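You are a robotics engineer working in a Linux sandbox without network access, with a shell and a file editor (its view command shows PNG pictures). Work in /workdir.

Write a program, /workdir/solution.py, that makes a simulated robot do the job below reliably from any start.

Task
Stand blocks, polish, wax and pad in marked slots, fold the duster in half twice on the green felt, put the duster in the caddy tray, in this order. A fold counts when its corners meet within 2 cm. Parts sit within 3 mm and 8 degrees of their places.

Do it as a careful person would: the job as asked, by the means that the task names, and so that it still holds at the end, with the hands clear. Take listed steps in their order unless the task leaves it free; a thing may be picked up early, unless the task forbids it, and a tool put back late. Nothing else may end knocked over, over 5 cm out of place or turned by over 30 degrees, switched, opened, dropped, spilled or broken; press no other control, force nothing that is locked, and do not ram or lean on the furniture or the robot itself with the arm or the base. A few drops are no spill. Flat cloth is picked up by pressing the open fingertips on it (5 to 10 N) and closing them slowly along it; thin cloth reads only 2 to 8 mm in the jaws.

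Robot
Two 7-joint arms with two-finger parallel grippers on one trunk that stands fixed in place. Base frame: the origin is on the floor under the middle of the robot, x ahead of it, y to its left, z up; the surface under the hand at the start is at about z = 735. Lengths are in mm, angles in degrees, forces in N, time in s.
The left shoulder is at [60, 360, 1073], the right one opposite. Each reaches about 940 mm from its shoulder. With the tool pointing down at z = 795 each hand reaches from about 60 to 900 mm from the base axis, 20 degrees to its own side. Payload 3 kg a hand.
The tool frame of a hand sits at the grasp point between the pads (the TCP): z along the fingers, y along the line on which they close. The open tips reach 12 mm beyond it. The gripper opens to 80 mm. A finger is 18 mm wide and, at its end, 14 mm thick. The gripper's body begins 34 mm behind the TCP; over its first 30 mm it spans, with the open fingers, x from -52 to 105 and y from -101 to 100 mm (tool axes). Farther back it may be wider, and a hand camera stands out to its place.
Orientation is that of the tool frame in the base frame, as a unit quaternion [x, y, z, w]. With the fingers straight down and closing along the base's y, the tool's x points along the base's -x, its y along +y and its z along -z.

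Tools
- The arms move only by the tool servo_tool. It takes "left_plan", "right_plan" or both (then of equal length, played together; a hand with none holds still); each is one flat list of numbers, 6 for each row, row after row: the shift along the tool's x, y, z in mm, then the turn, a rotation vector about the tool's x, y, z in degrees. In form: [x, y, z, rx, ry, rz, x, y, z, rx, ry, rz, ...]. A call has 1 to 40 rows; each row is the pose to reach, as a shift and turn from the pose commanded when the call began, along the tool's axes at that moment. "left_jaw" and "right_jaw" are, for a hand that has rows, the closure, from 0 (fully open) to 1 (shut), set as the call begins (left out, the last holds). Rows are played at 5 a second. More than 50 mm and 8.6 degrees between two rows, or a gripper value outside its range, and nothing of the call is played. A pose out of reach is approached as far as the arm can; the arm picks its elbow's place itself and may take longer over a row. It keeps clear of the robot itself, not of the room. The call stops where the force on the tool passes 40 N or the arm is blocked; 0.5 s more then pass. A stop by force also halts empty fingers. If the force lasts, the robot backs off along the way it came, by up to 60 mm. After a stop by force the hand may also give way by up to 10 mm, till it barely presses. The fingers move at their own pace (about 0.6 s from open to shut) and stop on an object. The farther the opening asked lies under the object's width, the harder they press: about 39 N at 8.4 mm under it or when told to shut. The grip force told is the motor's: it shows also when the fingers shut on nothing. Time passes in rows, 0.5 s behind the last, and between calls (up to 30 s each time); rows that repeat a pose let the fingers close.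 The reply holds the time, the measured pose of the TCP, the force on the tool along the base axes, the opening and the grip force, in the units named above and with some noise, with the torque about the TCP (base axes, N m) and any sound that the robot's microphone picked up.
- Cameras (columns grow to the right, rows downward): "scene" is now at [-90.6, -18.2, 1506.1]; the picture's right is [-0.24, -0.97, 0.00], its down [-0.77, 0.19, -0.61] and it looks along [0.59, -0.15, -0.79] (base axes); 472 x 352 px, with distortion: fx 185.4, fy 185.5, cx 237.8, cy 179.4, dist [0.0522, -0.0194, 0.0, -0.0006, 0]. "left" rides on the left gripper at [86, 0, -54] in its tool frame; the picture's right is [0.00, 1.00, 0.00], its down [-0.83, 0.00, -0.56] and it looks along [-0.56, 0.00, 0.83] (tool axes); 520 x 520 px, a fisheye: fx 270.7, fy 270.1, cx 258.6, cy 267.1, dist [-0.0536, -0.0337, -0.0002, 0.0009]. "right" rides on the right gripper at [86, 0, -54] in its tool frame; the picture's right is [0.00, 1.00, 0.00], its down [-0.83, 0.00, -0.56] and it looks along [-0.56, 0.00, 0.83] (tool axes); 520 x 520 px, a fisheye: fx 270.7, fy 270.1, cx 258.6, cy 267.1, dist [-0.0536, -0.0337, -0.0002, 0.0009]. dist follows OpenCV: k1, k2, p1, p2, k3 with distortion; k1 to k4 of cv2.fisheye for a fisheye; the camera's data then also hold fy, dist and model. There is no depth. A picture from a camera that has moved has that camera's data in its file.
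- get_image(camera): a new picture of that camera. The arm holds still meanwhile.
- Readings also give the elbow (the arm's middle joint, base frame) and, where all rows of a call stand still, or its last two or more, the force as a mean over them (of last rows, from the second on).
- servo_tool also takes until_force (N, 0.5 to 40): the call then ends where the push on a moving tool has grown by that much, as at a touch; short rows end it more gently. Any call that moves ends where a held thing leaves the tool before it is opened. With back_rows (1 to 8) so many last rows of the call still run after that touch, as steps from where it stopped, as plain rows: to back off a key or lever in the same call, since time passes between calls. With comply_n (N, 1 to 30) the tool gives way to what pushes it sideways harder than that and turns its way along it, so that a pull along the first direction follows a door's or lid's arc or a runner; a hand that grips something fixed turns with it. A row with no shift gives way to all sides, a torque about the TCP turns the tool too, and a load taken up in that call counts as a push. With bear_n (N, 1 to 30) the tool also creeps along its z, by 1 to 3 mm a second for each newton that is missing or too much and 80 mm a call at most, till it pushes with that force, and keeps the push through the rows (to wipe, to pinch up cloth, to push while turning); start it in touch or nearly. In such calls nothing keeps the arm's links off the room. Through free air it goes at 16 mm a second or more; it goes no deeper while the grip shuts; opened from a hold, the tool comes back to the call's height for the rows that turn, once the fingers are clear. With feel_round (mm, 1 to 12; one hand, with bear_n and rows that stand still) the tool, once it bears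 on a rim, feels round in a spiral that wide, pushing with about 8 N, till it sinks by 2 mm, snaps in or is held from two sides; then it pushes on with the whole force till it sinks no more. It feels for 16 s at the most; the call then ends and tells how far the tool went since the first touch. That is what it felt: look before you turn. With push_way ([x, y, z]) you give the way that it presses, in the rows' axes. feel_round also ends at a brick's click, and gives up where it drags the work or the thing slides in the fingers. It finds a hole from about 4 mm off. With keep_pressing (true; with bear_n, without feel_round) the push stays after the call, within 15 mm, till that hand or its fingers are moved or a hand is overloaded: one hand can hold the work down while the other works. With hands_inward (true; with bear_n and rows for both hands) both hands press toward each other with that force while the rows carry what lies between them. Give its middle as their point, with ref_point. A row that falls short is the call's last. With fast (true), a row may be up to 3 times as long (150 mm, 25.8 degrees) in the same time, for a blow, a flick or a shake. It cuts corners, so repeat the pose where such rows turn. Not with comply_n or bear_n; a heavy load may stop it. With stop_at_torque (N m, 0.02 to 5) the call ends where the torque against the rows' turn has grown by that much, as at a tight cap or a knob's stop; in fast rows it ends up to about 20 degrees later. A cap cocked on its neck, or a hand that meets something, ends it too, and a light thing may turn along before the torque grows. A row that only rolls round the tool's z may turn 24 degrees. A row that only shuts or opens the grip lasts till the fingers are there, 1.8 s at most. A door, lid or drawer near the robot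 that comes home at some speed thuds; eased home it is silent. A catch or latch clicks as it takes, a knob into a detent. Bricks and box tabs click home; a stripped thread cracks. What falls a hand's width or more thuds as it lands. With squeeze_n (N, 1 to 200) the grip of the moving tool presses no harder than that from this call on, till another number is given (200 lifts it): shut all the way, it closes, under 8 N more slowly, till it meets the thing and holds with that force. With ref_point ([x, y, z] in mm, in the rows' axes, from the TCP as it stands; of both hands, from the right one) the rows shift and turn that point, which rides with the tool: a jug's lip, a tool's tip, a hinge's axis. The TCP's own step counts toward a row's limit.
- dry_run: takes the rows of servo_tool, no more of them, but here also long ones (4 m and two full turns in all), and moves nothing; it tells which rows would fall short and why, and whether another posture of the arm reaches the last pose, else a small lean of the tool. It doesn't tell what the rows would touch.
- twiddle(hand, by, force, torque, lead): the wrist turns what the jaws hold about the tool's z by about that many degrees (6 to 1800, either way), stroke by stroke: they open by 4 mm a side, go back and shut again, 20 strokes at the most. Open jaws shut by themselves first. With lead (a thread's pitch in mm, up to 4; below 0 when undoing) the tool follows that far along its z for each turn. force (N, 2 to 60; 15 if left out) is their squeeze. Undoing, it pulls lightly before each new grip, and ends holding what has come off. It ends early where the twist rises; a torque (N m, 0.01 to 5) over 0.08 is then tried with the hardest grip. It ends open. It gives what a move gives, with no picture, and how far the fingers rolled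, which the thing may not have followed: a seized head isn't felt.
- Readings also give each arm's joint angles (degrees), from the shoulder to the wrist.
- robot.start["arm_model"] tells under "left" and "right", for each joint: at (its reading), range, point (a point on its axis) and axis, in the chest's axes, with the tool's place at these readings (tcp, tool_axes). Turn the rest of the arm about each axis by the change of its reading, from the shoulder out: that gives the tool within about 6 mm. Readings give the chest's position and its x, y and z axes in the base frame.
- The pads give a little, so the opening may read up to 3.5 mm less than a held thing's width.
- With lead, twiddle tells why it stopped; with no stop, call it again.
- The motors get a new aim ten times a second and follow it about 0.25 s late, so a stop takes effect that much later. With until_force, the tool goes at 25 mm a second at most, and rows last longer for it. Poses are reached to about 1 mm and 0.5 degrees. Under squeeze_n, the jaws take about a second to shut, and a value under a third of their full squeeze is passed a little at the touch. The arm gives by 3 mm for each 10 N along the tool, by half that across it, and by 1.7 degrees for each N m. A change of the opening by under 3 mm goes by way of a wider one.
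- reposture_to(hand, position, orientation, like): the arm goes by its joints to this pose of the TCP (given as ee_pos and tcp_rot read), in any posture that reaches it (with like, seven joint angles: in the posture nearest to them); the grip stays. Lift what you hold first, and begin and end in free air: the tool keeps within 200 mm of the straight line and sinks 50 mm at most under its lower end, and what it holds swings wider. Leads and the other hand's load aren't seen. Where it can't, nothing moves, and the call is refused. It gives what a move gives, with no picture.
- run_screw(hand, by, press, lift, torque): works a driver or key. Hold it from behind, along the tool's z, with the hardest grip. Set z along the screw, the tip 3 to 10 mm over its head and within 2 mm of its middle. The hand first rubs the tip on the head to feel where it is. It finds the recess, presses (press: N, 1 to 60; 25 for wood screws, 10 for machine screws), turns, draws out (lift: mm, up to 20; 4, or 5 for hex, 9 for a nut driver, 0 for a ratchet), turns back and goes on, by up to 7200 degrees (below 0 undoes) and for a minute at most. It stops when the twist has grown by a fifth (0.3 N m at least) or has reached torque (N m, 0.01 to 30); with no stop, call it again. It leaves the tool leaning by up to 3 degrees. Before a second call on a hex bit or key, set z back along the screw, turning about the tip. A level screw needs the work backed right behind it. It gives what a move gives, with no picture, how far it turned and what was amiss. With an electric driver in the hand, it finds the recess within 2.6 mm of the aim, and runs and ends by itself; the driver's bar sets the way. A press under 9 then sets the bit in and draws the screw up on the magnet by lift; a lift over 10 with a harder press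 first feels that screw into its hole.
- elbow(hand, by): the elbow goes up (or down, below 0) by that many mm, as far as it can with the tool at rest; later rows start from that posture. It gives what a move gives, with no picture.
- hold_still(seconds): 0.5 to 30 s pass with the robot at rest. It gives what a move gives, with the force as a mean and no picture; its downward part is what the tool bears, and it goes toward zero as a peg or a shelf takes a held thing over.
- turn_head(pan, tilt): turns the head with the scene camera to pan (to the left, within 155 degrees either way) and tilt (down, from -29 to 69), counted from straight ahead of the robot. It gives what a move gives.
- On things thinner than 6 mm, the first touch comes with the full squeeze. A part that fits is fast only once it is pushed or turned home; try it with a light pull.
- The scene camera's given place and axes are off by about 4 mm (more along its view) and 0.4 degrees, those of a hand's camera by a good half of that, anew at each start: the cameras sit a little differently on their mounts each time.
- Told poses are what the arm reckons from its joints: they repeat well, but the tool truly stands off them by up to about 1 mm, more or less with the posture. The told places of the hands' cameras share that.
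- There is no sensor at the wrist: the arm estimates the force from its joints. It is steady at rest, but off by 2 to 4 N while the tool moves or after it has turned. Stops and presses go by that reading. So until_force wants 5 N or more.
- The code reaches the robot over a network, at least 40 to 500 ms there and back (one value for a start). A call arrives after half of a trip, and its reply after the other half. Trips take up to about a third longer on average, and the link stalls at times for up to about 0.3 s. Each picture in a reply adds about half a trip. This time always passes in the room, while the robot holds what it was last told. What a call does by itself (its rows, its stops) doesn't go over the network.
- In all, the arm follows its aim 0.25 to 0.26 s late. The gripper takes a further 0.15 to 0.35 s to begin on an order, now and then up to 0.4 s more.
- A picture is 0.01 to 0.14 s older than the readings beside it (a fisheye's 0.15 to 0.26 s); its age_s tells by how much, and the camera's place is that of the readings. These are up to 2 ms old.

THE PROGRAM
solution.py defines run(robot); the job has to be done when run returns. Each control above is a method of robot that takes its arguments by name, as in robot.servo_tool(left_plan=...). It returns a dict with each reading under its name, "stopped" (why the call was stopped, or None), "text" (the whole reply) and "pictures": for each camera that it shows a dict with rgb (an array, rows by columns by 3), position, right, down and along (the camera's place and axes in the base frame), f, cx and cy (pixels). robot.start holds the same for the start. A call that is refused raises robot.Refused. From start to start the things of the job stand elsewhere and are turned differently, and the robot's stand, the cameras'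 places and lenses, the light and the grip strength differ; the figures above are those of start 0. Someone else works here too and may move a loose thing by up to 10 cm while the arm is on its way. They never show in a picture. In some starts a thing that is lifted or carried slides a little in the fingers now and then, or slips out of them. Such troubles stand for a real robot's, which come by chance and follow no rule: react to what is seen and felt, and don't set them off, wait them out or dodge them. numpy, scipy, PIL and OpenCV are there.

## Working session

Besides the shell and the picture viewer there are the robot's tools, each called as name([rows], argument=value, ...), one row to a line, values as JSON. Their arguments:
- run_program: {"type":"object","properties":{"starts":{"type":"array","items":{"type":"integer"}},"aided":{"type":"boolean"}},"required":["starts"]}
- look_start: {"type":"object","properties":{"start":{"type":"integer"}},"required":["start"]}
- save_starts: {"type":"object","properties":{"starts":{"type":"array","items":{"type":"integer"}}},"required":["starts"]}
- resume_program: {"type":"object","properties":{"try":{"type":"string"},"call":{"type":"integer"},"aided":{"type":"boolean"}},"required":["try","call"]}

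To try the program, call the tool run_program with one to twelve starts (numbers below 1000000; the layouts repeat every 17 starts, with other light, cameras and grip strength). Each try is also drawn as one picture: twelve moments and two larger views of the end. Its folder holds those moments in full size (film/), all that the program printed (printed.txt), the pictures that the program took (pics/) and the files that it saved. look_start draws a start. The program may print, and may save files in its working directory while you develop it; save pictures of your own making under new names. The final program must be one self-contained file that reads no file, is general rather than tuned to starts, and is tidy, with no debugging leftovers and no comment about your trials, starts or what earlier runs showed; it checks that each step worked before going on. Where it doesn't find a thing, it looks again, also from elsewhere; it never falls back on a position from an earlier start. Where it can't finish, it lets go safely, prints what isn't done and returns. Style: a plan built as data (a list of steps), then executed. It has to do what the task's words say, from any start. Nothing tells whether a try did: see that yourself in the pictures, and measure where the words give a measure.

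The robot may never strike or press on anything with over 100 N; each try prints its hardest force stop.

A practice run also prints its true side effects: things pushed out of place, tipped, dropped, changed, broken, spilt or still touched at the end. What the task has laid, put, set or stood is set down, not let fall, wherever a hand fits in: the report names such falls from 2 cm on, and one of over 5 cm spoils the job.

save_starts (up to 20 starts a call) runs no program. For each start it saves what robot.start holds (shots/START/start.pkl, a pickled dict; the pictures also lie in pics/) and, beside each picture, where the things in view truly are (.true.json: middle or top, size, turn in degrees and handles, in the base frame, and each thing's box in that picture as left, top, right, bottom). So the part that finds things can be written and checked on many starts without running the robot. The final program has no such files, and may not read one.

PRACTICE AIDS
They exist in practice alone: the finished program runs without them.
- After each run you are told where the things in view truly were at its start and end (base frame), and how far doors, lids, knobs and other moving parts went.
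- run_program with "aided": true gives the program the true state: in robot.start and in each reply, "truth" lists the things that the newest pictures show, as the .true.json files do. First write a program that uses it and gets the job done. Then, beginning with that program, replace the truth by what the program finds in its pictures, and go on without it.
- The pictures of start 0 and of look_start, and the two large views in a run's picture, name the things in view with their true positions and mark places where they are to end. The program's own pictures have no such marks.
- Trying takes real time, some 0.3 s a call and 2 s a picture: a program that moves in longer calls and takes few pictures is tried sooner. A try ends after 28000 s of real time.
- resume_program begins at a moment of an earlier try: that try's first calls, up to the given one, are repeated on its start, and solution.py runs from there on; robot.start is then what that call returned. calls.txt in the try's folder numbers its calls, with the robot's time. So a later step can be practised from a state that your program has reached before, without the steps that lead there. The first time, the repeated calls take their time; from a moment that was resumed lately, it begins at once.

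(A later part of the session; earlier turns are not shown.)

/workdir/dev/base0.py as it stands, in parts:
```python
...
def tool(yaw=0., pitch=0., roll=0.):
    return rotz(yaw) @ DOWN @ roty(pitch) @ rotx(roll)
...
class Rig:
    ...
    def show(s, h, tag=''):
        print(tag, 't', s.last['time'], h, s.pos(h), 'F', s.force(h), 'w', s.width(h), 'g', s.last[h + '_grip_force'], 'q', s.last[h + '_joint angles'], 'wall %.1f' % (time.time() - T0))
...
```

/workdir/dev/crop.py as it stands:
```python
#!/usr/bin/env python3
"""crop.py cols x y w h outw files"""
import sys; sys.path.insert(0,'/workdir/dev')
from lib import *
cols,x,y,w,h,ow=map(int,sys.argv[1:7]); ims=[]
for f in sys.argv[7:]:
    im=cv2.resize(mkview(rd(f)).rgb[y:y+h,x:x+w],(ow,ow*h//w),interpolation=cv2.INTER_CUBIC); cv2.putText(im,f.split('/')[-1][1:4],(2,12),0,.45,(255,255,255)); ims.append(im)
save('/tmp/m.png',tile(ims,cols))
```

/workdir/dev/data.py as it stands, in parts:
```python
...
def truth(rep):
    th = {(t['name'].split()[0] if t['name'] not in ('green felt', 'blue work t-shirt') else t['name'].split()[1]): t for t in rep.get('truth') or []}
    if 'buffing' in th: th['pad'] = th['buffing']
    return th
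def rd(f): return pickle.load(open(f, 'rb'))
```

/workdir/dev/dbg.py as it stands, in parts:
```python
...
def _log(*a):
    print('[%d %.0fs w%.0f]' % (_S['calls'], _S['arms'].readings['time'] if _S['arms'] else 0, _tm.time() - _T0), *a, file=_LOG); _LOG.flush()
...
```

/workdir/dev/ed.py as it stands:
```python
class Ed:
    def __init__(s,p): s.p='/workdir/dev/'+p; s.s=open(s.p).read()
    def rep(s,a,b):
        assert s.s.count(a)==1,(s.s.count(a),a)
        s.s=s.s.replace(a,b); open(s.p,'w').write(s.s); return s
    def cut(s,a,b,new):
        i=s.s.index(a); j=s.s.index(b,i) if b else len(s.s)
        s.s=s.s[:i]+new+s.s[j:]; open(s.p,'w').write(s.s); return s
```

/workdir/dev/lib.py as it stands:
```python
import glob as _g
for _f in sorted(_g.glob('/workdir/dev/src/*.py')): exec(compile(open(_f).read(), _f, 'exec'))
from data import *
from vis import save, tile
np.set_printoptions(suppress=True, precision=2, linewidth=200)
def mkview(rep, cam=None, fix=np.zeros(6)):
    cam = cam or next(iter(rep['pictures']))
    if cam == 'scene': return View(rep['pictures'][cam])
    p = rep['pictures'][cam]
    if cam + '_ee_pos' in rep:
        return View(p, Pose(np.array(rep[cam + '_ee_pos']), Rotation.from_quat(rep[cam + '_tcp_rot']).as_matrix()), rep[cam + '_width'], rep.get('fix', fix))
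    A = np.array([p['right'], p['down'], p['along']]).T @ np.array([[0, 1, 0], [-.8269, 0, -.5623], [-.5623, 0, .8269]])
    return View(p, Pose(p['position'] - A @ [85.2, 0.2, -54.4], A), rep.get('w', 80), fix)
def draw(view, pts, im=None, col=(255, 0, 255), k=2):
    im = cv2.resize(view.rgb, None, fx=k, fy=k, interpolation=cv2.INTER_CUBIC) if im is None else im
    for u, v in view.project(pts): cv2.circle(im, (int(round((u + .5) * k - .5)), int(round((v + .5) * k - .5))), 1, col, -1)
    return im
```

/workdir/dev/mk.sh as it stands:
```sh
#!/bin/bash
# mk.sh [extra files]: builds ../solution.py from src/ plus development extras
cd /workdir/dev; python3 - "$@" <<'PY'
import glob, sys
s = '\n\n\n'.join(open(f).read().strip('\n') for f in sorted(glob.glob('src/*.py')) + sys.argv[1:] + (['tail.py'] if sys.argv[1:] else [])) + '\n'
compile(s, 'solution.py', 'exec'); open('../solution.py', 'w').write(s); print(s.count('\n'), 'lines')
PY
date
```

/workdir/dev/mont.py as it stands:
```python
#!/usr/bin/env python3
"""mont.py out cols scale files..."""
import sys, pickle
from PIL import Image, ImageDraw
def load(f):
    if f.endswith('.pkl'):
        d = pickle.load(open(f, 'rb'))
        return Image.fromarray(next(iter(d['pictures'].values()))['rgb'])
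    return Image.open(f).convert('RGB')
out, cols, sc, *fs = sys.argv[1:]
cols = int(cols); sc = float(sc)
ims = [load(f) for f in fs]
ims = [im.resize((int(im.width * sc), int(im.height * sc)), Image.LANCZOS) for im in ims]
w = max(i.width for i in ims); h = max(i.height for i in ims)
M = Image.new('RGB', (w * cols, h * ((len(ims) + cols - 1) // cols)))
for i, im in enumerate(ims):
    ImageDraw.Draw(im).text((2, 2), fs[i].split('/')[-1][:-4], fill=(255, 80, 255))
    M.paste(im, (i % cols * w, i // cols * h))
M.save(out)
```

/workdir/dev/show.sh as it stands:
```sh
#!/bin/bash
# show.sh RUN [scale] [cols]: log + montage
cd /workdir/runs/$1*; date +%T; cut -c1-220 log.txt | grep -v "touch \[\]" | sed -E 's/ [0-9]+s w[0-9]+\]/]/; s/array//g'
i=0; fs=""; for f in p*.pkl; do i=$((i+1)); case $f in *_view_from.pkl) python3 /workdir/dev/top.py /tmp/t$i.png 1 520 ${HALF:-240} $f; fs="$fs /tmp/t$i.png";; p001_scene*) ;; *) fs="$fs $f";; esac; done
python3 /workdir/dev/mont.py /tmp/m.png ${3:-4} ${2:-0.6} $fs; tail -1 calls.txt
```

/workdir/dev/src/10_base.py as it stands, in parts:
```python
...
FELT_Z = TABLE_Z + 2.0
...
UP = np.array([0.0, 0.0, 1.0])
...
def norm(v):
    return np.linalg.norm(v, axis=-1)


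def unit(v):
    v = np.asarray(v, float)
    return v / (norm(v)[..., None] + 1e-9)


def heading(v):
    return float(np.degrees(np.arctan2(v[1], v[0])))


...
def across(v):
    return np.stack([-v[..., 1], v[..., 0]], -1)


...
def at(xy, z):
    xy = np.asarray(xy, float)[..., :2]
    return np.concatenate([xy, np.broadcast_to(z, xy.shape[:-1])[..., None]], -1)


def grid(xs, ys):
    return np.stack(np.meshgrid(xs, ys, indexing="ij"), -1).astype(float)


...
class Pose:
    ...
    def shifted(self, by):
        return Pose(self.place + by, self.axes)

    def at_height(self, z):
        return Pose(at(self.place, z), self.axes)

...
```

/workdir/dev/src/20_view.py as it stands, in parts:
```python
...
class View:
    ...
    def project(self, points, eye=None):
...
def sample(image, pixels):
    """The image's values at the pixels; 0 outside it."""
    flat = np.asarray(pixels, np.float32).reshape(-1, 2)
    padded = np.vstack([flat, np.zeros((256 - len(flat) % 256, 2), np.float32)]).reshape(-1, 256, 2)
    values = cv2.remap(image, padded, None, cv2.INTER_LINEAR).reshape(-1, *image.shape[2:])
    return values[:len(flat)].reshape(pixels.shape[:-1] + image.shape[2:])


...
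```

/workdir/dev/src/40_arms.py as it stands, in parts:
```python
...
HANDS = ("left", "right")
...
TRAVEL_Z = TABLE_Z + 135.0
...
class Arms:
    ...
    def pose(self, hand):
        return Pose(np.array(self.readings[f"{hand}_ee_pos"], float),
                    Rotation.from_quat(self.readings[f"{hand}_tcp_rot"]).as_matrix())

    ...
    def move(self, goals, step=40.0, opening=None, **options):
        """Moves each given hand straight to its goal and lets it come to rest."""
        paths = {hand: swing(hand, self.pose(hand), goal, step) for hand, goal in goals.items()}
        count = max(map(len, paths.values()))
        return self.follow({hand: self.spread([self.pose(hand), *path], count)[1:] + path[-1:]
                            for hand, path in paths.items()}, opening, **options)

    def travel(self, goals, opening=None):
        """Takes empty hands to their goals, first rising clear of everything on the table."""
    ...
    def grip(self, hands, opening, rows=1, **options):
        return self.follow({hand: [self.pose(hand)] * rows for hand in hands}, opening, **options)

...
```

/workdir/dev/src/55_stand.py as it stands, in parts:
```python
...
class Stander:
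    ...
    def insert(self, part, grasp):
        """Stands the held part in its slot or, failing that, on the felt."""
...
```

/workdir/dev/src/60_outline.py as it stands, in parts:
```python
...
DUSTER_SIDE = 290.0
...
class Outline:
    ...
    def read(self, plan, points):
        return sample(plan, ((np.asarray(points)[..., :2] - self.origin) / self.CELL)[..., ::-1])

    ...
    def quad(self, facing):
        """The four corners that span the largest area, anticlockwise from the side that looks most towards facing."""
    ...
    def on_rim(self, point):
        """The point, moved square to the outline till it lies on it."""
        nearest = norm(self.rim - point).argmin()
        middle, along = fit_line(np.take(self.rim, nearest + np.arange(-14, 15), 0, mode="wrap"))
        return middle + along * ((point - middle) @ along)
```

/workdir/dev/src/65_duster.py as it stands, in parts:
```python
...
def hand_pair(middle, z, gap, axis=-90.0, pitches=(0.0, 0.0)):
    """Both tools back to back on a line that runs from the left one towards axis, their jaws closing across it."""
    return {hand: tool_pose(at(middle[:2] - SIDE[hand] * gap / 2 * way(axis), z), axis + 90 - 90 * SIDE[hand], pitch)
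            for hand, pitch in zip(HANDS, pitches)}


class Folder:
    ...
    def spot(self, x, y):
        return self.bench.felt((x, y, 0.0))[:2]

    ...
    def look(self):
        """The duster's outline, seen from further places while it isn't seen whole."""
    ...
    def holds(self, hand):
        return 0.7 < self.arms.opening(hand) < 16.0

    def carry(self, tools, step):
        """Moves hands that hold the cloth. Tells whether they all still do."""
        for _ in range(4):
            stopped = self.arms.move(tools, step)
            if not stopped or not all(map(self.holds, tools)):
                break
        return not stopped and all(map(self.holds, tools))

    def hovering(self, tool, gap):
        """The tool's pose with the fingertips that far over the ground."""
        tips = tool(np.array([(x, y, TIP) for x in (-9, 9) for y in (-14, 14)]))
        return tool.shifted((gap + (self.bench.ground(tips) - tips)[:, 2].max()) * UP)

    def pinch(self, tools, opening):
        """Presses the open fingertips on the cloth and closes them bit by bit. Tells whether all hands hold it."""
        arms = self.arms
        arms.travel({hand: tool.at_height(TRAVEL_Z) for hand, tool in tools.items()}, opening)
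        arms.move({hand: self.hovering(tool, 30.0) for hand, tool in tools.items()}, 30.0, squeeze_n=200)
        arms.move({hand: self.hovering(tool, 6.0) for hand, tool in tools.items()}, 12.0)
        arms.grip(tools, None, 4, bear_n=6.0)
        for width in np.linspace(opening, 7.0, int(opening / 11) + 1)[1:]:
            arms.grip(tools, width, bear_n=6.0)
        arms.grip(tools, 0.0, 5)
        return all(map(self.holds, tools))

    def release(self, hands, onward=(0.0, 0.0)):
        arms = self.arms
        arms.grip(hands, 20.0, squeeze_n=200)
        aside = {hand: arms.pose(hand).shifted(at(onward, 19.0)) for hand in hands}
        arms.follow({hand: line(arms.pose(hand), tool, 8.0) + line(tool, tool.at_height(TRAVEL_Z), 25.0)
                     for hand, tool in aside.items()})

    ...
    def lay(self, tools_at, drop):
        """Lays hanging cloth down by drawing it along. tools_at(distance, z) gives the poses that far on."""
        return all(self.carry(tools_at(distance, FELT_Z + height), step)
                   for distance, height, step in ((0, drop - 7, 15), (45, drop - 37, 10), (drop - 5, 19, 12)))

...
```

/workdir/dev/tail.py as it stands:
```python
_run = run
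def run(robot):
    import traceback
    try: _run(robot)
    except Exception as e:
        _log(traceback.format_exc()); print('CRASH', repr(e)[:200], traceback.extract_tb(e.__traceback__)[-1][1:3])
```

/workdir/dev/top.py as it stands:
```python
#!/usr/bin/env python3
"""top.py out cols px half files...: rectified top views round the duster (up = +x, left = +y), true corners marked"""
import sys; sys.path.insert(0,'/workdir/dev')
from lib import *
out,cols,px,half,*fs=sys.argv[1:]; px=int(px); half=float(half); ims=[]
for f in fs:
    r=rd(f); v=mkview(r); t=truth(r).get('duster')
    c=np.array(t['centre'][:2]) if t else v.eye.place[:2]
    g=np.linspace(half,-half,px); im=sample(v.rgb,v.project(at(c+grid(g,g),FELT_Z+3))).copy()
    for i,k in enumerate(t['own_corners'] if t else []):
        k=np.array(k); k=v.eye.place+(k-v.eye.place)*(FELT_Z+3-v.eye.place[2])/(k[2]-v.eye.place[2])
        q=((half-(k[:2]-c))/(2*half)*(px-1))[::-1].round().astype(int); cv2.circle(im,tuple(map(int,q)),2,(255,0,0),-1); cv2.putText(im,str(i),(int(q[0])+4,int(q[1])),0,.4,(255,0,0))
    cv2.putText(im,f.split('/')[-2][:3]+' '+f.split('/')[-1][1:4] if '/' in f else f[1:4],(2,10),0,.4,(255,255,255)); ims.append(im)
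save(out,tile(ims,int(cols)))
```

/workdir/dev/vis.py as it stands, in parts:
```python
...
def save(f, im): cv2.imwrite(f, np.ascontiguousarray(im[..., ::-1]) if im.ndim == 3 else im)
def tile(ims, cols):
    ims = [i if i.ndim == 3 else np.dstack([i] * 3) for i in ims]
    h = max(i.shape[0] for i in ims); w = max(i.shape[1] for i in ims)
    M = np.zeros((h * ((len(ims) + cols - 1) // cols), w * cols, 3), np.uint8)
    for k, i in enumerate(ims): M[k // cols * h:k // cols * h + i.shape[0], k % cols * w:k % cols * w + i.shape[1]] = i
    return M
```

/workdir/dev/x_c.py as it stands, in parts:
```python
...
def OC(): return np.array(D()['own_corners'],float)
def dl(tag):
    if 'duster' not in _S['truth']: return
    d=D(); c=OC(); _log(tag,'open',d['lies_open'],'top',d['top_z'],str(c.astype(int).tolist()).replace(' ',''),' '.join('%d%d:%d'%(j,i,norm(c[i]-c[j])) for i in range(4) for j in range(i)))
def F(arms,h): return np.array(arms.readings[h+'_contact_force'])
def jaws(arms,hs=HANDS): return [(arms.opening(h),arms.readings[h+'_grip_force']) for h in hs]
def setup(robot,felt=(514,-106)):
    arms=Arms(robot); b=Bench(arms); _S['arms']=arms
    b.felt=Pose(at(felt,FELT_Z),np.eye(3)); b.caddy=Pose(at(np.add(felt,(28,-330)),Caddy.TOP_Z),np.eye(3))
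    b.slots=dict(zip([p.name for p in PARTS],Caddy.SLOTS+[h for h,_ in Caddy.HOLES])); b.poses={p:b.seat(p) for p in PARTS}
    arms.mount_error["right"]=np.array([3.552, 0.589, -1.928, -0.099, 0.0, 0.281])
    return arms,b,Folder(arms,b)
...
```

View /tmp/m.png

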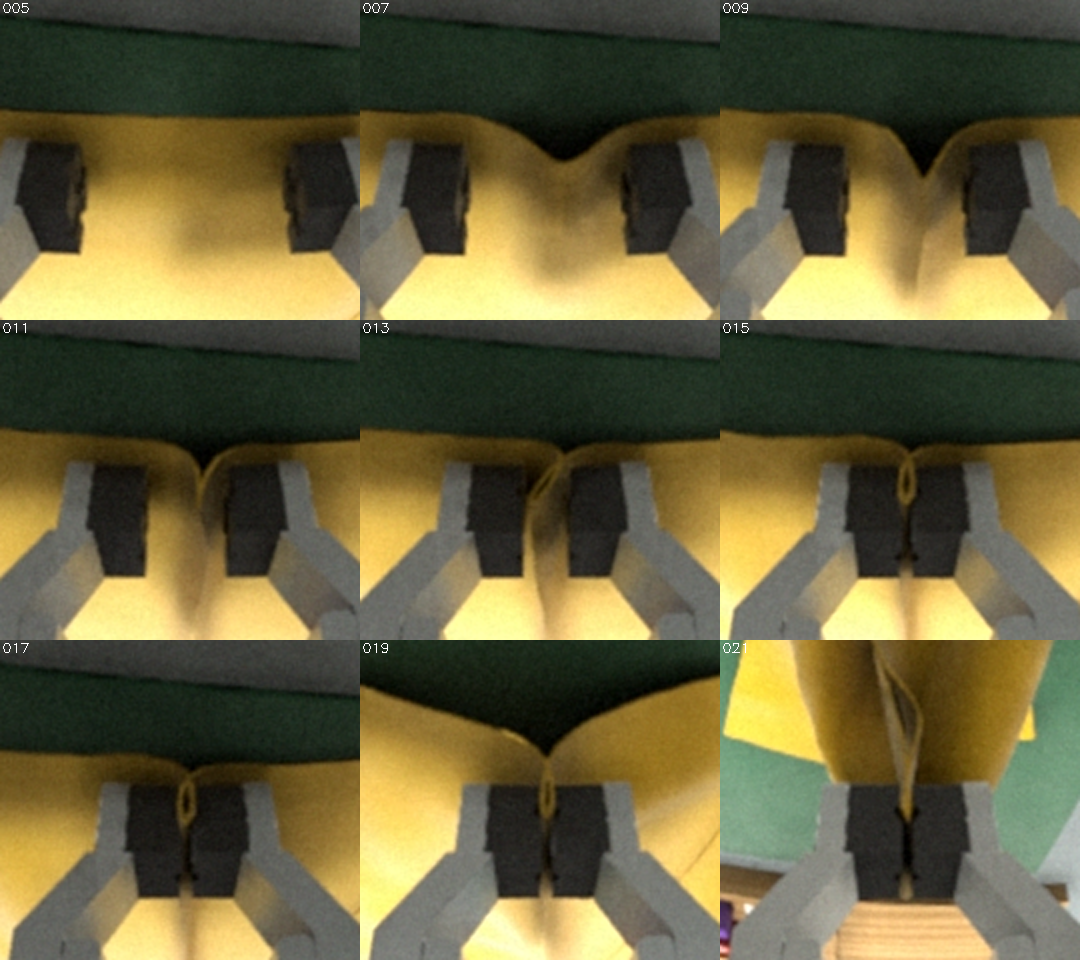

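```bash
cd /workdir/dev
python3 - <<'E'
from ed import Ed
e=Ed('src/65_duster.py')
e.cut('        for width in np.linspace(opening, 7.0','        return all(map(self.holds, tools))\n\n    def release','''        for width in opening - np.array([8.0, 15.0, 22.0]):
            arms.grip(tools, width, bear_n=6.0)
        _see(self, 'crest')
        arms.move({hand: arms.pose(hand).shifted(2.5 * UP) for hand in tools})
        _see(self, 'eased')
        arms.grip(tools, 0.0, 5)
        _see(self, 'shut')
''')
e.rep("((0, drop - 7, 15), (45, drop - 37, 10), (drop - 5, 19, 12))","((0, drop + 12, 15), (70, drop - 37, 10), (drop + 35, 19, 12))")
s=open('x_c.py').read()+'''
def _see(f,t):
    if _S.get('see'): f.arms.look(_S['see']); dl(t); _log('    ',jaws(f.arms),[float(f.arms.pose(h).place[2]) for h in HANDS])
'''
open('x_c.py','w').write(s)
E
cat > x_e.py <<'E'
def fold1(f,opening=44):
    arms=f.arms; o=f.look(); q=o.quad(180)
    a,b=(o.on_rim(n.tip+unit(m.tip-n.tip)*DUSTER_SIDE/2) for n,m in ((q[0],q[3]),(q[1],q[2])))
    gap=norm(b-a)-24; mid=(a+b)/2; ax=heading(b-a); _log(a,b)
    if not f.pinch(hand_pair(mid,0,gap,ax),opening): return False
    gap+=4
    if not f.carry(hand_pair(f.spot(-105,25),FELT_Z+185,gap),15): return
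    arms.look('left'); dl('hung'); _log(jaws(arms),[F(arms,h) for h in HANDS])
    f.lay(lambda d,z: hand_pair(f.spot(d-105,25),z,gap),145); f.release(HANDS,(35,0)); return True
def fold2(f,opening=44,P=(0,-26)):
    arms=f.arms; o=f.look(); q=o.quad(180)
    a=o.on_rim((q[0].tip+q[1].tip)/2); b=o.on_rim((q[2].tip+q[3].tip)/2); u=unit(b-a); a=a+5*u; b=b-11*u
    gap=norm(b-a); mid=(a+b)/2; ax=heading(u); _log(a,b); _S['see']='left'
    if not f.pinch(hand_pair(mid,0,gap,ax,P),opening): return False
    gap+=3; s=across(u)
    if not f.carry(hand_pair(mid-s*50,FELT_Z+175,gap,ax,P),15): return
    arms.look('left'); dl('hung'); _log(jaws(arms),[F(arms,h) for h in HANDS])
    f.lay(lambda d,z: hand_pair(mid+s*(d-105),z,gap,ax,P),145); f.release(HANDS,35*s); return True
def run(robot):
    arms,b,f=setup(robot)
    fold1(f) and fold2(f) and f.look()
E
./mk.sh dbg.py x_c.py x_e.py
```

```text
1816 lines
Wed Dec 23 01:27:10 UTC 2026
```

resume_program(try="038_start1", call=273, aided=true)

```text
start 1: the program ran to its end; ended at 685 s after 44 calls; force stops 0; side effects: none; picture: runs/043_start1/film.png
truly, at the start (base frame, mm): purple sanding block middle [453.0, 259.0, 765.0], turned 79.0 degrees; red sanding block middle [464.0, 142.0, 765.0], turned 8.0 degrees; orange sanding block middle [413.0, -77.0, 767.0], turned -95.0 degrees; green sanding block middle [396.0, 45.0, 767.0], turned -146.0 degrees; blue sanding block middle [422.0, -21.0, 767.0], turned 113.0 degrees; polish bottle middle [375.0, 228.0, 782.0], turned 15.0 degrees; wax tin middle [539.0, 147.0, 762.0], turned 169.0 degrees; buffing pad middle [395.0, 139.0, 773.0], turned -69.0 degrees; duster middle [753.0, 128.0, 753.0], its own corners [[717.0, 229.0, 738.0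], [801.0, 218.0, 747.0], [753.0, 29.0, 736.0], [654.0, 111.0, 736.0]], 25% lying open; green felt top [514.0, -106.0, 737.0], turned 90.0 degrees; caddy tray top [626.0, -436.0, 741.0], turned -90.0 degrees; finishing caddy middle [542.0, -436.0, 752.0], turned -90.0 degrees
truly, at the end (base frame, mm): purple sanding block middle [392.0, -342.0, 773.0], turned 90.0 degrees; red sanding block middle [392.0, -389.0, 773.0], turned -90.0 degrees; orange sanding block middle [392.0, -436.0, 773.0], turned -90.0 degrees; green sanding block middle [392.0, -483.0, 773.0], turned -90.0 degrees; blue sanding block middle [392.0, -530.0, 773.0], turned 90.0 degrees; polish bottle middle [471.0, -358.0, 790.0], turned 12.0 degrees; wax tin middle [471.0, -436.0, 770.0], turned 169.0 degrees; buffing pad middle [472.0, -514.0, 781.0], turned -77.0 degrees; duster middle [507.0, -10.0, 753.0], its own corners [[438.0, -63.0, 744.0], [543.0, 46.0, 777.0], [461.0, -8.0, 738.0], [431.0, -26.0, 738.0]], 21% lying open; green felt top [514.0, -106.0, 737.0], turned 90.0 degrees; caddy tray top [626.0, -436.0, 741.0], turned -90.0 degrees; finishing caddy middle [542.0, -436.0, 752.0], turned -90.0 degrees
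```

```bash
cd /workdir; HALF=190 dev/show.sh 043 0.7 3
```

```text
01:32:18
[3] look 0.86 open 0.82 top 753.0 [[419,-242,738],[592,-212,740],[623,77,742],[388,47,738]] 01:175 02:378 12:290 03:290 13:329 23:236
[3]    (418,-242)a92/1.0 (650,-226)a93/1.0 (650,73)a66/0.5 (385,47)a88/1.0
[3] [530.3  60.5] [ 563.2 -231.7]
[12] pinch True ([(2.2, 5.6), (1.0, 0.5)], [([532.,  48., 751.]), ([ 563., -220.,  751.])])
[14] hung open 0.37 top 920.0 [[416,-169,738],[520,-69,742],[348,85,802],[340,71,795]] 01:144 02:270 12:238 03:258 13:234 23:17
[14] [(2.2, 4.9), (0.8, 0.1)] [([ 1.8,  2. , -2. ]), ([-2.9,  0.7, -0.2])]
[17] lay True [(2.2, 5.4), (0.8, 0.1)]
[22] look 0.38 open 0.35 top 790.0 [[410,-155,738],[517,-66,743],[478,84,779],[472,86,787]] 01:139 02:251 12:159 03:253 13:164 23:10
[22]    (408,-155)a90/1.0 (494,-149)a132/0.1 (569,-39)a133/0.0 (604,66)a90/1.0 (516,106)a173/0.0 (464,111)a80/1.0 (433,6)a162/0.0
[22] [429.  -18.6] [552.4 -47.4]
[30] crest open 0.34 top 789.0 [[410,-145,738],[516,-64,748],[477,86,778],[471,88,784]] 01:133 02:243 12:157 03:245 13:162 23:8
[30]      [(21.8, 0.1), (21.8, 0.1)] [750.4, 753.2]
[32] eased open 0.34 top 789.0 [[410,-145,738],[516,-64,747],[477,86,778],[471,88,784]] 01:133 02:243 12:158 03:245 13:162 23:8
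[32]      [(22.0, 0.0), (22.2, 0.1)] [750.6, 753.2]
[34] shut open 0.33 top 787.0 [[403,-128,738],[513,-53,772],[477,86,776],[471,88,780]] 01:137 02:229 12:143 03:230 13:147 23:7
[34]      [(1.6, 36.9), (3.2, 6.2)] [750.5, 753.3]
[34] pinch True ([(1.6, 36.9), (3.2, 6.2)], [([429., -18., 750.]), ([548., -46., 753.])])
[36] hung open 0.14 top 916.0 [[424,-79,786],[515,-115,906],[441,-42,738],[397,-61,783]] 01:154 02:62 12:197 03:32 13:178 23:65
[36] [(1.6, 37.2), (2.8, 3.3)] [([ 1.2,  1.1, -3.8]), ([-1.6,  0.2, -2.3])]
[39] lay True [(1.6, 36.9), (2.8, 4.7)]
[44] look 0.23 open 0.21 top 790.0 [[438,-63,744],[543,46,777],[461,-8,738],[431,-26,738]] 01:154 02:59 12:105 03:38 13:138 23:34
[44]    (435,-61)a99/1.0 (502,-88)a118/0.0 (550,-80)a120/0.2 (589,39)a108/0.7 (559,61)a128/0.2 (451,70)a83/0.8
317 684.8 s get_image
```

View /tmp/m.png

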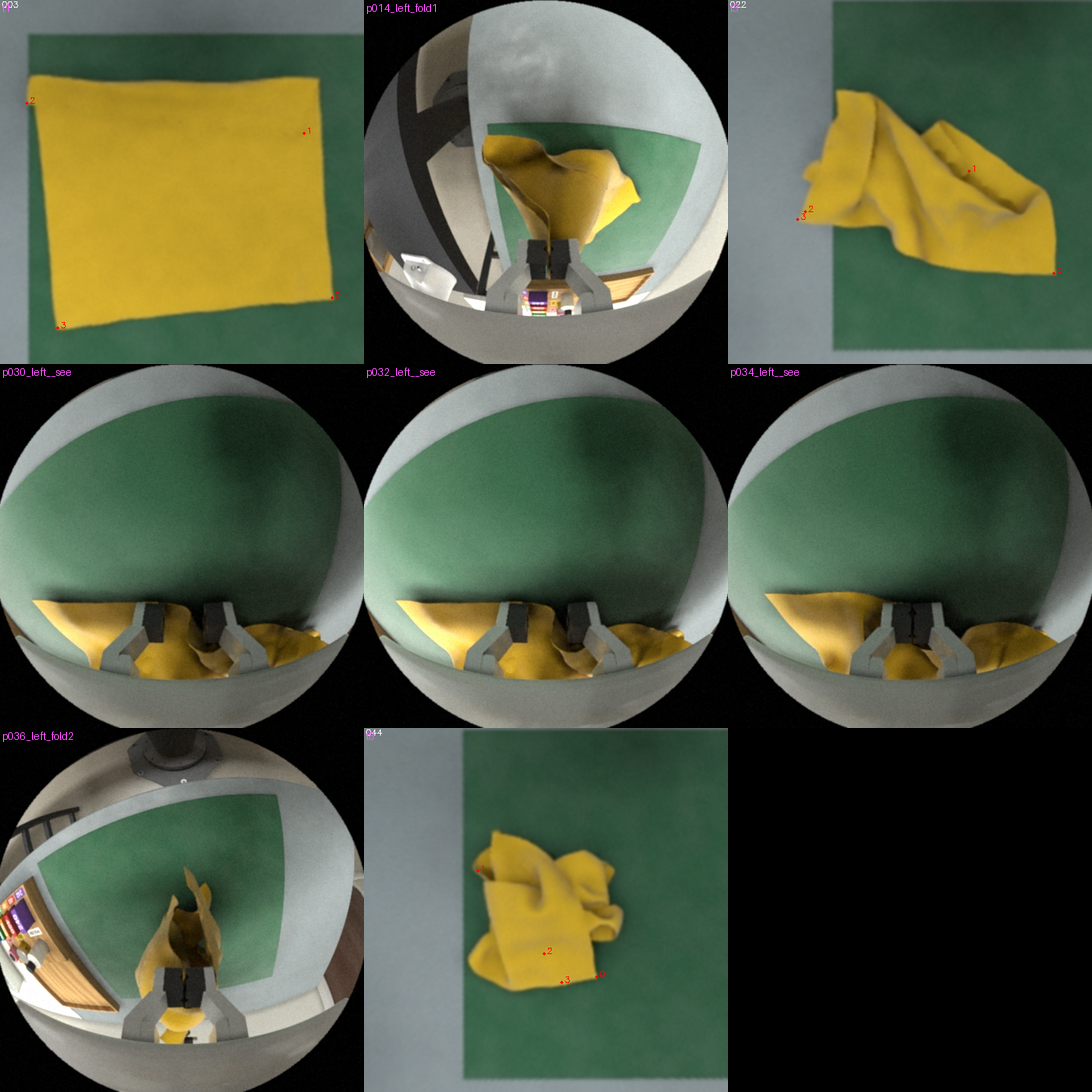

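```bash
cd /workdir/dev; python3 - <<'E'
from ed import Ed
e=Ed('src/65_duster.py')
e.rep("shifted(2.5 * UP)","shifted(4.5 * UP)").rep("        arms.grip(tools, 0.0, 5)\n","        for width in (5.0, 0.0):\n            arms.grip(tools, width)\n").rep("0.7 < self","1.1 < self")
E
sed -i "s/_log(a,b)$/_log(a,b); _S['see']='right'/" x_e.py; ./mk.sh dbg.py x_c.py x_e.py
cat > show.sh <<'E'
#!/bin/bash
# show.sh RUN [px] [cols]: log + montage
cd /workdir/runs/$1*; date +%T; cut -c1-220 log.txt | grep -v "touch \[\]\|)a[0-9]" | sed -E 's/ [0-9]+s w[0-9]+\]/]/; s/array//g'
python3 - "${2:-340}" "${3:-4}" "${HALF:-190}" p*.pkl <<'P'
import sys; sys.path.insert(0,'/workdir/dev')
from lib import *
px,cols,half=map(int,sys.argv[1:4]); save('/tmp/m.png',tile([thumb(f,px,half) for f in sys.argv[4:]],cols))
P
tail -1 calls.txt
E
cat >> lib.py <<'E'
def thumb(f,px=340,half=190,tag=None):
    r=rd(f); v=mkview(r); t=truth(r).get('duster') if r.get('truth') else None
    if 'view_from' in f:
        c=np.array(t['centre'][:2]) if t else v.eye.place[:2]+(20,0)
        g=np.linspace(half,-half,px); im=sample(v.rgb,v.project(at(c+grid(g,g),FELT_Z+3))).copy()
        for i,k in enumerate(t['own_corners'] if t else []):
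            k=np.array(k); k=v.eye.place+(k-v.eye.place)*(FELT_Z+3-v.eye.place[2])/(k[2]-v.eye.place[2])
            q=((half-(k[:2]-c))/(2*half)*(px-1))[::-1].round().astype(int); cv2.circle(im,tuple(map(int,q)),2,(255,0,0),-1); cv2.putText(im,str(i),(int(q[0])+4,int(q[1])),0,.4,(255,0,0))
    elif '_see' in f: im=cv2.resize(v.rgb[250:450,160:360],(px,px),interpolation=cv2.INTER_CUBIC)
    else: im=cv2.resize(v.rgb[70:450,70:450],(px,px),interpolation=cv2.INTER_AREA)
    cv2.putText(im,tag or f.split('/')[-1][1:4],(2,11),0,.42,(255,255,255)); return im
E
```

```text
1817 lines
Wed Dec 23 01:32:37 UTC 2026
```

resume_program(try="038_start1", call=273, aided=true)

```text
start 1: the program ran to its end; ended at 605 s after 16 calls; force stops 0; side effects: duster is still touched; picture: runs/044_start1/film.png
truly, at the start (base frame, mm): purple sanding block middle [453.0, 259.0, 765.0], turned 79.0 degrees; red sanding block middle [464.0, 142.0, 765.0], turned 8.0 degrees; orange sanding block middle [413.0, -77.0, 767.0], turned -95.0 degrees; green sanding block middle [396.0, 45.0, 767.0], turned -146.0 degrees; blue sanding block middle [422.0, -21.0, 767.0], turned 113.0 degrees; polish bottle middle [375.0, 228.0, 782.0], turned 15.0 degrees; wax tin middle [539.0, 147.0, 762.0], turned 169.0 degrees; buffing pad middle [395.0, 139.0, 773.0], turned -69.0 degrees; duster middle [753.0, 128.0, 753.0], its own corners [[717.0, 229.0, 738.0], [801.0, 218.0, 747.0], [753.0, 29.0, 736.0], [654.0, 111.0, 736.0]], 25% lying open; green felt top [514.0, -106.0, 737.0], turned 90.0 degrees; caddy tray top [626.0, -436.0, 741.0], turned -90.0 degrees; finishing caddy middle [542.0, -436.0, 752.0], turned -90.0 degrees
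truly, at the end (base frame, mm): purple sanding block middle [392.0, -342.0, 773.0], turned 90.0 degrees; red sanding block middle [392.0, -389.0, 773.0], turned -90.0 degrees; orange sanding block middle [392.0, -436.0, 773.0], turned -90.0 degrees; green sanding block middle [392.0, -483.0, 773.0], turned -90.0 degrees; blue sanding block middle [392.0, -530.0, 773.0], turned 90.0 degrees; polish bottle middle [471.0, -358.0, 790.0], turned 12.0 degrees; wax tin middle [471.0, -436.0, 770.0], turned 169.0 degrees; buffing pad middle [472.0, -514.0, 781.0], turned -77.0 degrees; duster middle [540.0, -83.0, 740.0], its own corners [[428.0, -244.0, 738.0], [584.0, -211.0, 741.0], [603.0, 79.0, 742.0], [400.0, 51.0, 738.0]], 77% lying open; green felt top [514.0, -106.0, 737.0], turned 90.0 degrees; caddy tray top [626.0, -436.0, 741.0], turned -90.0 degrees; finishing caddy middle [542.0, -436.0, 752.0], turned -90.0 degrees
```

```bash
cd /workdir; dev/show.sh 044 300 4
```

```text
01:34:15
[3] look 0.86 open 0.82 top 753.0 [[419,-242,738],[592,-212,740],[623,77,742],[388,47,738]] 01:175 02:378 12:290 03:290 13:329 23:236
[3] [530.3  60.5] [ 563.2 -231.7]
[11] crest open 0.78 top 753.0 [[429,-245,738],[582,-213,738],[611,78,741],[399,50,738]] 01:156 02:370 12:292 03:296 13:320 23:213
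[11]      [(21.8, 0.0), (21.6, 0.2)] [750.6, 750.7]
[13] eased open 0.78 top 754.0 [[428,-245,738],[581,-213,738],[611,78,741],[399,50,738]] 01:156 02:371 12:292 03:296 13:319 23:213
[13]      [(22.0, 0.1), (22.0, 0.0)] [750.8, 751.4]
[16] shut open 0.77 top 755.0 [[428,-244,738],[584,-211,741],[603,79,742],[400,51,738]] 01:159 02:367 12:290 03:296 13:320 23:204
[16]      [(1.8, 36.6), (0.0, 28.7)] [751.0, 751.5]
[16] pinch False ([(1.8, 36.6), (0.0, 28.7)], [([532.,  48., 751.]), ([ 562., -220.,  752.])])
289 604.7 s get_image
```

View /tmp/m.png

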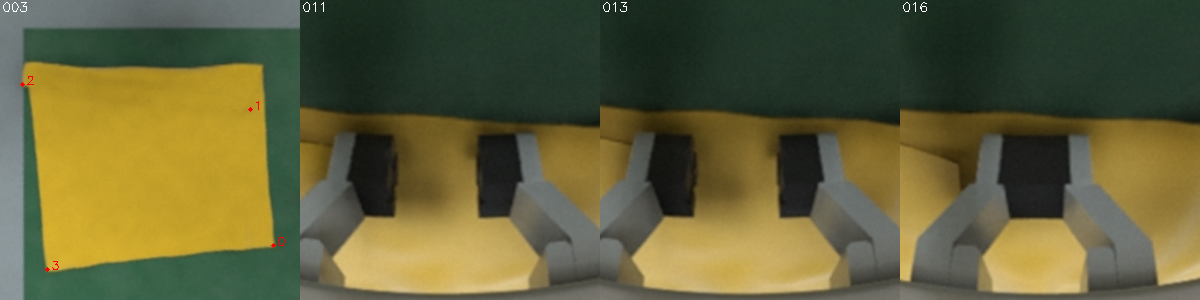

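```bash
cd /workdir/dev; cp x_e.py x_fold.py; cat > x_e.py <<'E'
def _see2(arms):
    for h in HANDS: arms.look(h)
def run(robot):
    arms,b,f=setup(robot); a,b=np.array([530.3,60.5]),np.array([563.2,-231.5])
    gap=norm(b-a)-24; ax=heading(b-a); u=across(unit(b-a))
    V=[(44,(8,15,22),6,200),(44,(3.5,7,11,16,22),6,200),(73,(8,15,22),6,200),(44,(22,),6,4)]
    for k,back in enumerate((29,58,87)):
      for opening,steps,bear,sq in V[k:]+V[:k]:
        tools=hand_pair((a+b)/2-back*u,0,gap,ax)
        if not _S['calls']: arms.travel({hand: tool.at_height(TRAVEL_Z) for hand, tool in tools.items()}, opening)
        arms.move({hand: f.hovering(tool, 8.0) for hand, tool in tools.items()}, 30.0)
        arms.grip(tools,opening,squeeze_n=200)
        arms.grip(tools, None, 5, bear_n=bear)
        for w in steps: arms.grip(tools, opening-w, bear_n=bear,squeeze_n=sq)
        _see2(arms); _log(back,opening,steps,sq,jaws(arms),OC()[[0,3],0])
        arms.grip(tools, opening+1, bear_n=bear,squeeze_n=200)
        arms.move({hand: f.hovering(tool, 10.0) for hand, tool in tools.items()}, 30.0)
E
./mk.sh dbg.py x_c.py x_e.py
```

```text
1813 lines
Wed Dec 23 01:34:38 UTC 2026
```

resume_program(try="038_start1", call=273, aided=true)

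```text
start 1: the program ran to its end; ended at 779 s after 121 calls; force stops 5, the hardest at 40 N; side effects: none; picture: runs/045_start1/film.png
truly, at the start (base frame, mm): purple sanding block middle [453.0, 259.0, 765.0], turned 79.0 degrees; red sanding block middle [464.0, 142.0, 765.0], turned 8.0 degrees; orange sanding block middle [413.0, -77.0, 767.0], turned -95.0 degrees; green sanding block middle [396.0, 45.0, 767.0], turned -146.0 degrees; blue sanding block middle [422.0, -21.0, 767.0], turned 113.0 degrees; polish bottle middle [375.0, 228.0, 782.0], turned 15.0 degrees; wax tin middle [539.0, 147.0, 762.0], turned 169.0 degrees; buffing pad middle [395.0, 139.0, 773.0], turned -69.0 degrees; duster middle [753.0, 128.0, 753.0], its own corners [[717.0, 229.0, 738.0], [801.0, 218.0, 747.0], [753.0, 29.0, 736.0], [654.0, 111.0, 736.0]], 25% lying open; green felt top [514.0, -106.0, 737.0], turned 90.0 degrees; caddy tray top [626.0, -436.0, 741.0], turned -90.0 degrees; finishing caddy middle [542.0, -436.0, 752.0], turned -90.0 degrees
truly, at the end (base frame, mm): purple sanding block middle [392.0, -342.0, 773.0], turned 90.0 degrees; red sanding block middle [392.0, -389.0, 773.0], turned -90.0 degrees; orange sanding block middle [392.0, -436.0, 773.0], turned -90.0 degrees; green sanding block middle [392.0, -483.0, 773.0], turned -90.0 degrees; blue sanding block middle [392.0, -530.0, 773.0], turned 90.0 degrees; polish bottle middle [471.0, -358.0, 790.0], turned 12.0 degrees; wax tin middle [471.0, -436.0, 770.0], turned 169.0 degrees; buffing pad middle [472.0, -514.0, 781.0], turned -77.0 degrees; duster middle [515.0, -87.0, 741.0], its own corners [[413.0, -242.0, 739.0], [558.0, -211.0, 747.0], [581.0,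 73.0, 741.0], [388.0, 41.0, 738.0]], 72% lying open; green felt top [514.0, -106.0, 737.0], turned 90.0 degrees; finishing caddy middle [542.0, -436.0, 752.0], turned -90.0 degrees
```

```bash
cd /workdir; sed -E 's/ [0-9]+s w[0-9]+\]/]/; s/np.float64//g' runs/045*/log.txt; python3 dev/crop.py 4 160 300 200 100 300 runs/045*/p*.pkl
```

```text
[9] 29 44 (8, 15, 22) 200 [(21.6, 0.1), (21.6, 0.6)] [431. 400.]
[21] 29 44 (3.5, 7, 11, 16, 22) 200 [(21.6, 0.1), (21.6, 0.1)] [433. 400.]
[31] 29 73 (8, 15, 22) 200 [(50.6, 0.2), (49.8, 1.0)] [434. 401.]
[39] 29 44 (22,) 4 [(24.8, 0.1), (22.0, 1.7)] [435. 400.]
[51] 58 44 (3.5, 7, 11, 16, 22) 200 [(21.2, 0.1), (21.6, 0.2)] [438. 402.]
[61] 58 73 (8, 15, 22) 200 [(51.0, 0.0), (51.2, 0.2)] [436. 401.]
[69] 58 44 (22,) 4 [(21.6, 1.7), (22.0, 0.7)] [436. 401.]
[75]    stop: row 1 (right hand): the force on the tool passed its limit at 40 N (the readings are from after the stop) [] [474.  42. 751.] 33.4/0N [ 504. -226.  751.] 34.4/0N
[79] 58 44 (8, 15, 22) 200 [(21.6, 0.1), (22.0, 0.1)] [436. 401.]
[85]    stop: row 1 (right hand): the force on the tool passed its limit at 40 N (the readings are from after the stop) [] [445.  39. 750.] 62.8/0N [ 475. -228.  751.] 63.0/0N
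[89] 87 73 (8, 15, 22) 200 [(50.8, 0.1), (51.2, 0.1)] [430. 401.]
[97] 87 44 (22,) 4 [(21.6, 0.5), (21.8, 0.6)] [426. 400.]
[107] 87 44 (8, 15, 22) 200 [(22.0, 0.0), (20.8, 1.9)] [429. 398.]
[112]    stop: row 5 (right hand): the force on the tool passed its limit at 40 N (the readings are from after the stop) [] [445.  39. 751.] 44.0/0N [ 475. -230.  751.] 43.6/0N
[114]    stop: row 1 (right hand): the force on the tool passed its limit at 40 N (the readings are from after the stop) [] [446.  39. 751.] 33.2/0N [ 476. -230.  751.] 33.8/0N
[116]    stop: row 1 (right hand): the force on the tool passed its limit at 40 N (the readings are from after the stop) [] [447.  38. 751.] 28.4/0N [ 476. -229.  751.] 20.0/2N
[119] 87 44 (3.5, 7, 11, 16, 22) 200 [(21.6, 0.0), (21.6, 0.0)] [427. 400.]
```

View /tmp/m.png

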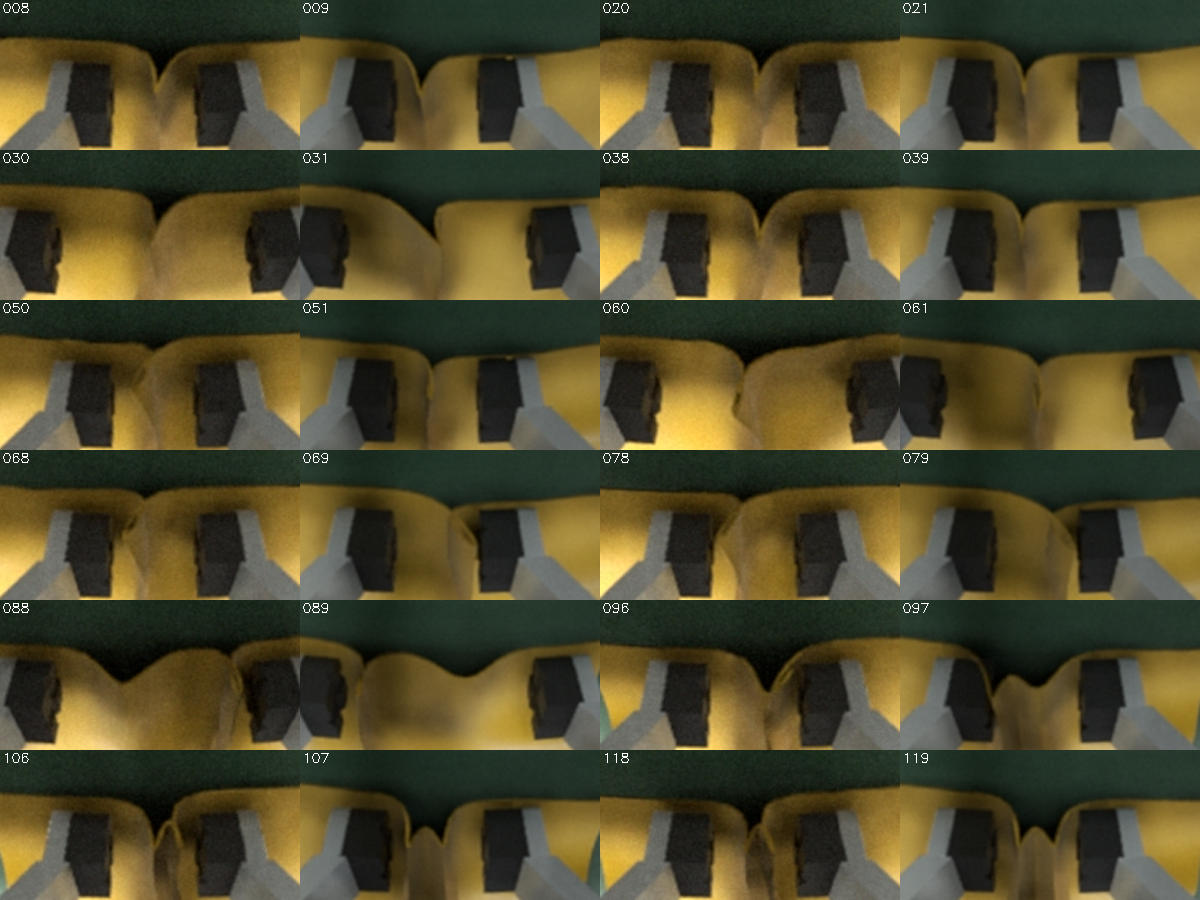

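```bash
cd /workdir/dev; cp x_fold.py x_e.py; python3 - <<'E'
from ed import Ed
e=Ed('src/65_duster.py')
e.rep("""        arms.move({hand: arms.pose(hand).shifted(4.5 * UP) for hand in tools})
""","""        eased = {hand: tool.at_height(arms.pose(hand).place[2] + 2.0) for hand, tool in tools.items()}
        for _ in range(2):
            arms.move(eased)
""")
e=Ed('x_e.py')
e.rep("gap=norm(b-a)-24; mid=(a+b)/2; ax=heading(b-a); _log(a,b); _S['see']='right'","gap=norm(b-a)-17; mid=(a+b)/2+4*unit(b-a); ax=heading(b-a)")
E
./mk.sh dbg.py x_c.py x_e.py
```

```text
1819 lines
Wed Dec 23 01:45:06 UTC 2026
```

resume_program(try="038_start1", call=273, aided=true)

```text
start 1: the program ran to its end; ended at 690 s after 48 calls; force stops 0; side effects: none; picture: runs/046_start1/film.png
truly, at the start (base frame, mm): purple sanding block middle [453.0, 259.0, 765.0], turned 79.0 degrees; red sanding block middle [464.0, 142.0, 765.0], turned 8.0 degrees; orange sanding block middle [413.0, -77.0, 767.0], turned -95.0 degrees; green sanding block middle [396.0, 45.0, 767.0], turned -146.0 degrees; blue sanding block middle [422.0, -21.0, 767.0], turned 113.0 degrees; polish bottle middle [375.0, 228.0, 782.0], turned 15.0 degrees; wax tin middle [539.0, 147.0, 762.0], turned 169.0 degrees; buffing pad middle [395.0, 139.0, 773.0], turned -69.0 degrees; duster middle [753.0, 128.0, 753.0], its own corners [[717.0, 229.0, 738.0], [801.0, 218.0, 747.0], [753.0, 29.0, 736.0], [654.0, 111.0, 736.0]], 25% lying open; green felt top [514.0, -106.0, 737.0], turned 90.0 degrees; caddy tray top [626.0, -436.0, 741.0], turned -90.0 degrees; finishing caddy middle [542.0, -436.0, 752.0], turned -90.0 degrees
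truly, at the end (base frame, mm): purple sanding block middle [392.0, -342.0, 773.0], turned 90.0 degrees; red sanding block middle [392.0, -389.0, 773.0], turned -90.0 degrees; orange sanding block middle [392.0, -436.0, 773.0], turned -90.0 degrees; green sanding block middle [392.0, -483.0, 773.0], turned -90.0 degrees; blue sanding block middle [392.0, -530.0, 773.0], turned 90.0 degrees; polish bottle middle [471.0, -358.0, 790.0], turned 12.0 degrees; wax tin middle [471.0, -436.0, 770.0], turned 169.0 degrees; buffing pad middle [472.0, -514.0, 781.0], turned -77.0 degrees; duster middle [549.0, -73.0, 747.0], its own corners [[458.0, -131.0, 739.0], [515.0, -160.0, 739.0], [551.0, -81.0, 738.0], [464.0, -132.0, 738.0]], 30% lying open; green felt top [514.0, -106.0, 737.0], turned 90.0 degrees; caddy tray top [626.0, -436.0, 741.0], turned -90.0 degrees; finishing caddy middle [542.0, -436.0, 752.0], turned -90.0 degrees
```

```bash
cd /workdir; dev/show.sh 046 300 4
```

```text
01:50:43
[3] look 0.86 open 0.82 top 753.0 [[419,-242,738],[592,-212,740],[623,77,742],[388,47,738]] 01:175 02:378 12:290 03:290 13:329 23:236
[14] pinch True ([(1.8, 36.6), (1.6, 37.0)], [([532.,  49., 752.]), ([ 563., -228.,  752.])])
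[16] hung open 0.09 top 923.0 [[383,-219,778],[414,-217,778],[416,73,777],[403,72,777]] 01:31 02:293 12:290 03:291 13:289 23:13
[16] [(1.8, 37.3), (1.6, 37.6)] [([ 0.8,  1. , -2.1]), ([0. , 0.7, 0.2])]
[19] lay True [(1.8, 37.5), (1.6, 37.4)]
[24] look 0.53 open 0.5 top 749.0 [[456,-223,741],[462,-219,739],[457,74,738],[457,73,738]] 01:7 02:297 12:293 03:296 13:292 23:1
[24] [457.8 -74.8] [590.2 -76.1]
[32] crest open 0.48 top 758.0 [[457,-213,739],[468,-220,739],[461,73,738],[457,60,738]] 01:13 02:286 12:293 03:273 13:280 23:13
[32]      [(21.8, 0.1), (20.6, 2.2)] [750.8, 753.1]
[35] eased open 0.48 top 758.0 [[456,-213,739],[468,-220,739],[461,74,738],[458,60,738]] 01:13 02:287 12:294 03:273 13:280 23:14
[35]      [(22.0, 0.1), (20.4, 1.4)] [751.2, 753.6]
[38] shut open 0.46 top 762.0 [[452,-203,739],[469,-219,739],[468,73,738],[461,55,738]] 01:23 02:276 12:292 03:258 13:274 23:19
[38]      [(1.6, 36.8), (3.8, 36.8)] [751.1, 753.5]
[38] pinch True ([(1.6, 36.8), (3.8, 36.8)], [([457., -74., 751.]), ([589., -78., 754.])])
[39]    stop:  ['left hand out of reach, approached as far as the arm can: row 10 (row 10: the arm would meet the other arm; short by 11.0 mm and 0.0 degrees)'] [ 457. -113.  873.] 1.6/37N [ 591. -117.  885.] 3
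[40] hung open 0.22 top 880.0 [[460,-147,738],[497,-175,739],[510,-45,738],[468,-69,738]] 01:46 02:113 12:130 03:78 13:109 23:48
[40] [(1.6, 36.8), (3.6, 36.9)] [([ 3.4,  2.5, -3. ]), ([-4.6,  0.6, -3.4])]
[41]    stop:  ['left hand out of reach, approached as far as the arm can: row 4 (row 4: the arm would meet the other arm; short by 5.0 mm and 0.0 degrees)'] [ 456. -162.  888.] 1.6/37N [ 590. -168.  892.] 3.4/
[43] lay True [(1.6, 37.1), (3.2, 36.9)]
[48] look 0.32 open 0.3 top 779.0 [[458,-131,739],[515,-160,739],[551,-81,738],[464,-132,738]] 01:63 02:105 12:86 03:6 13:58 23:100
321 690.0 s get_image
```

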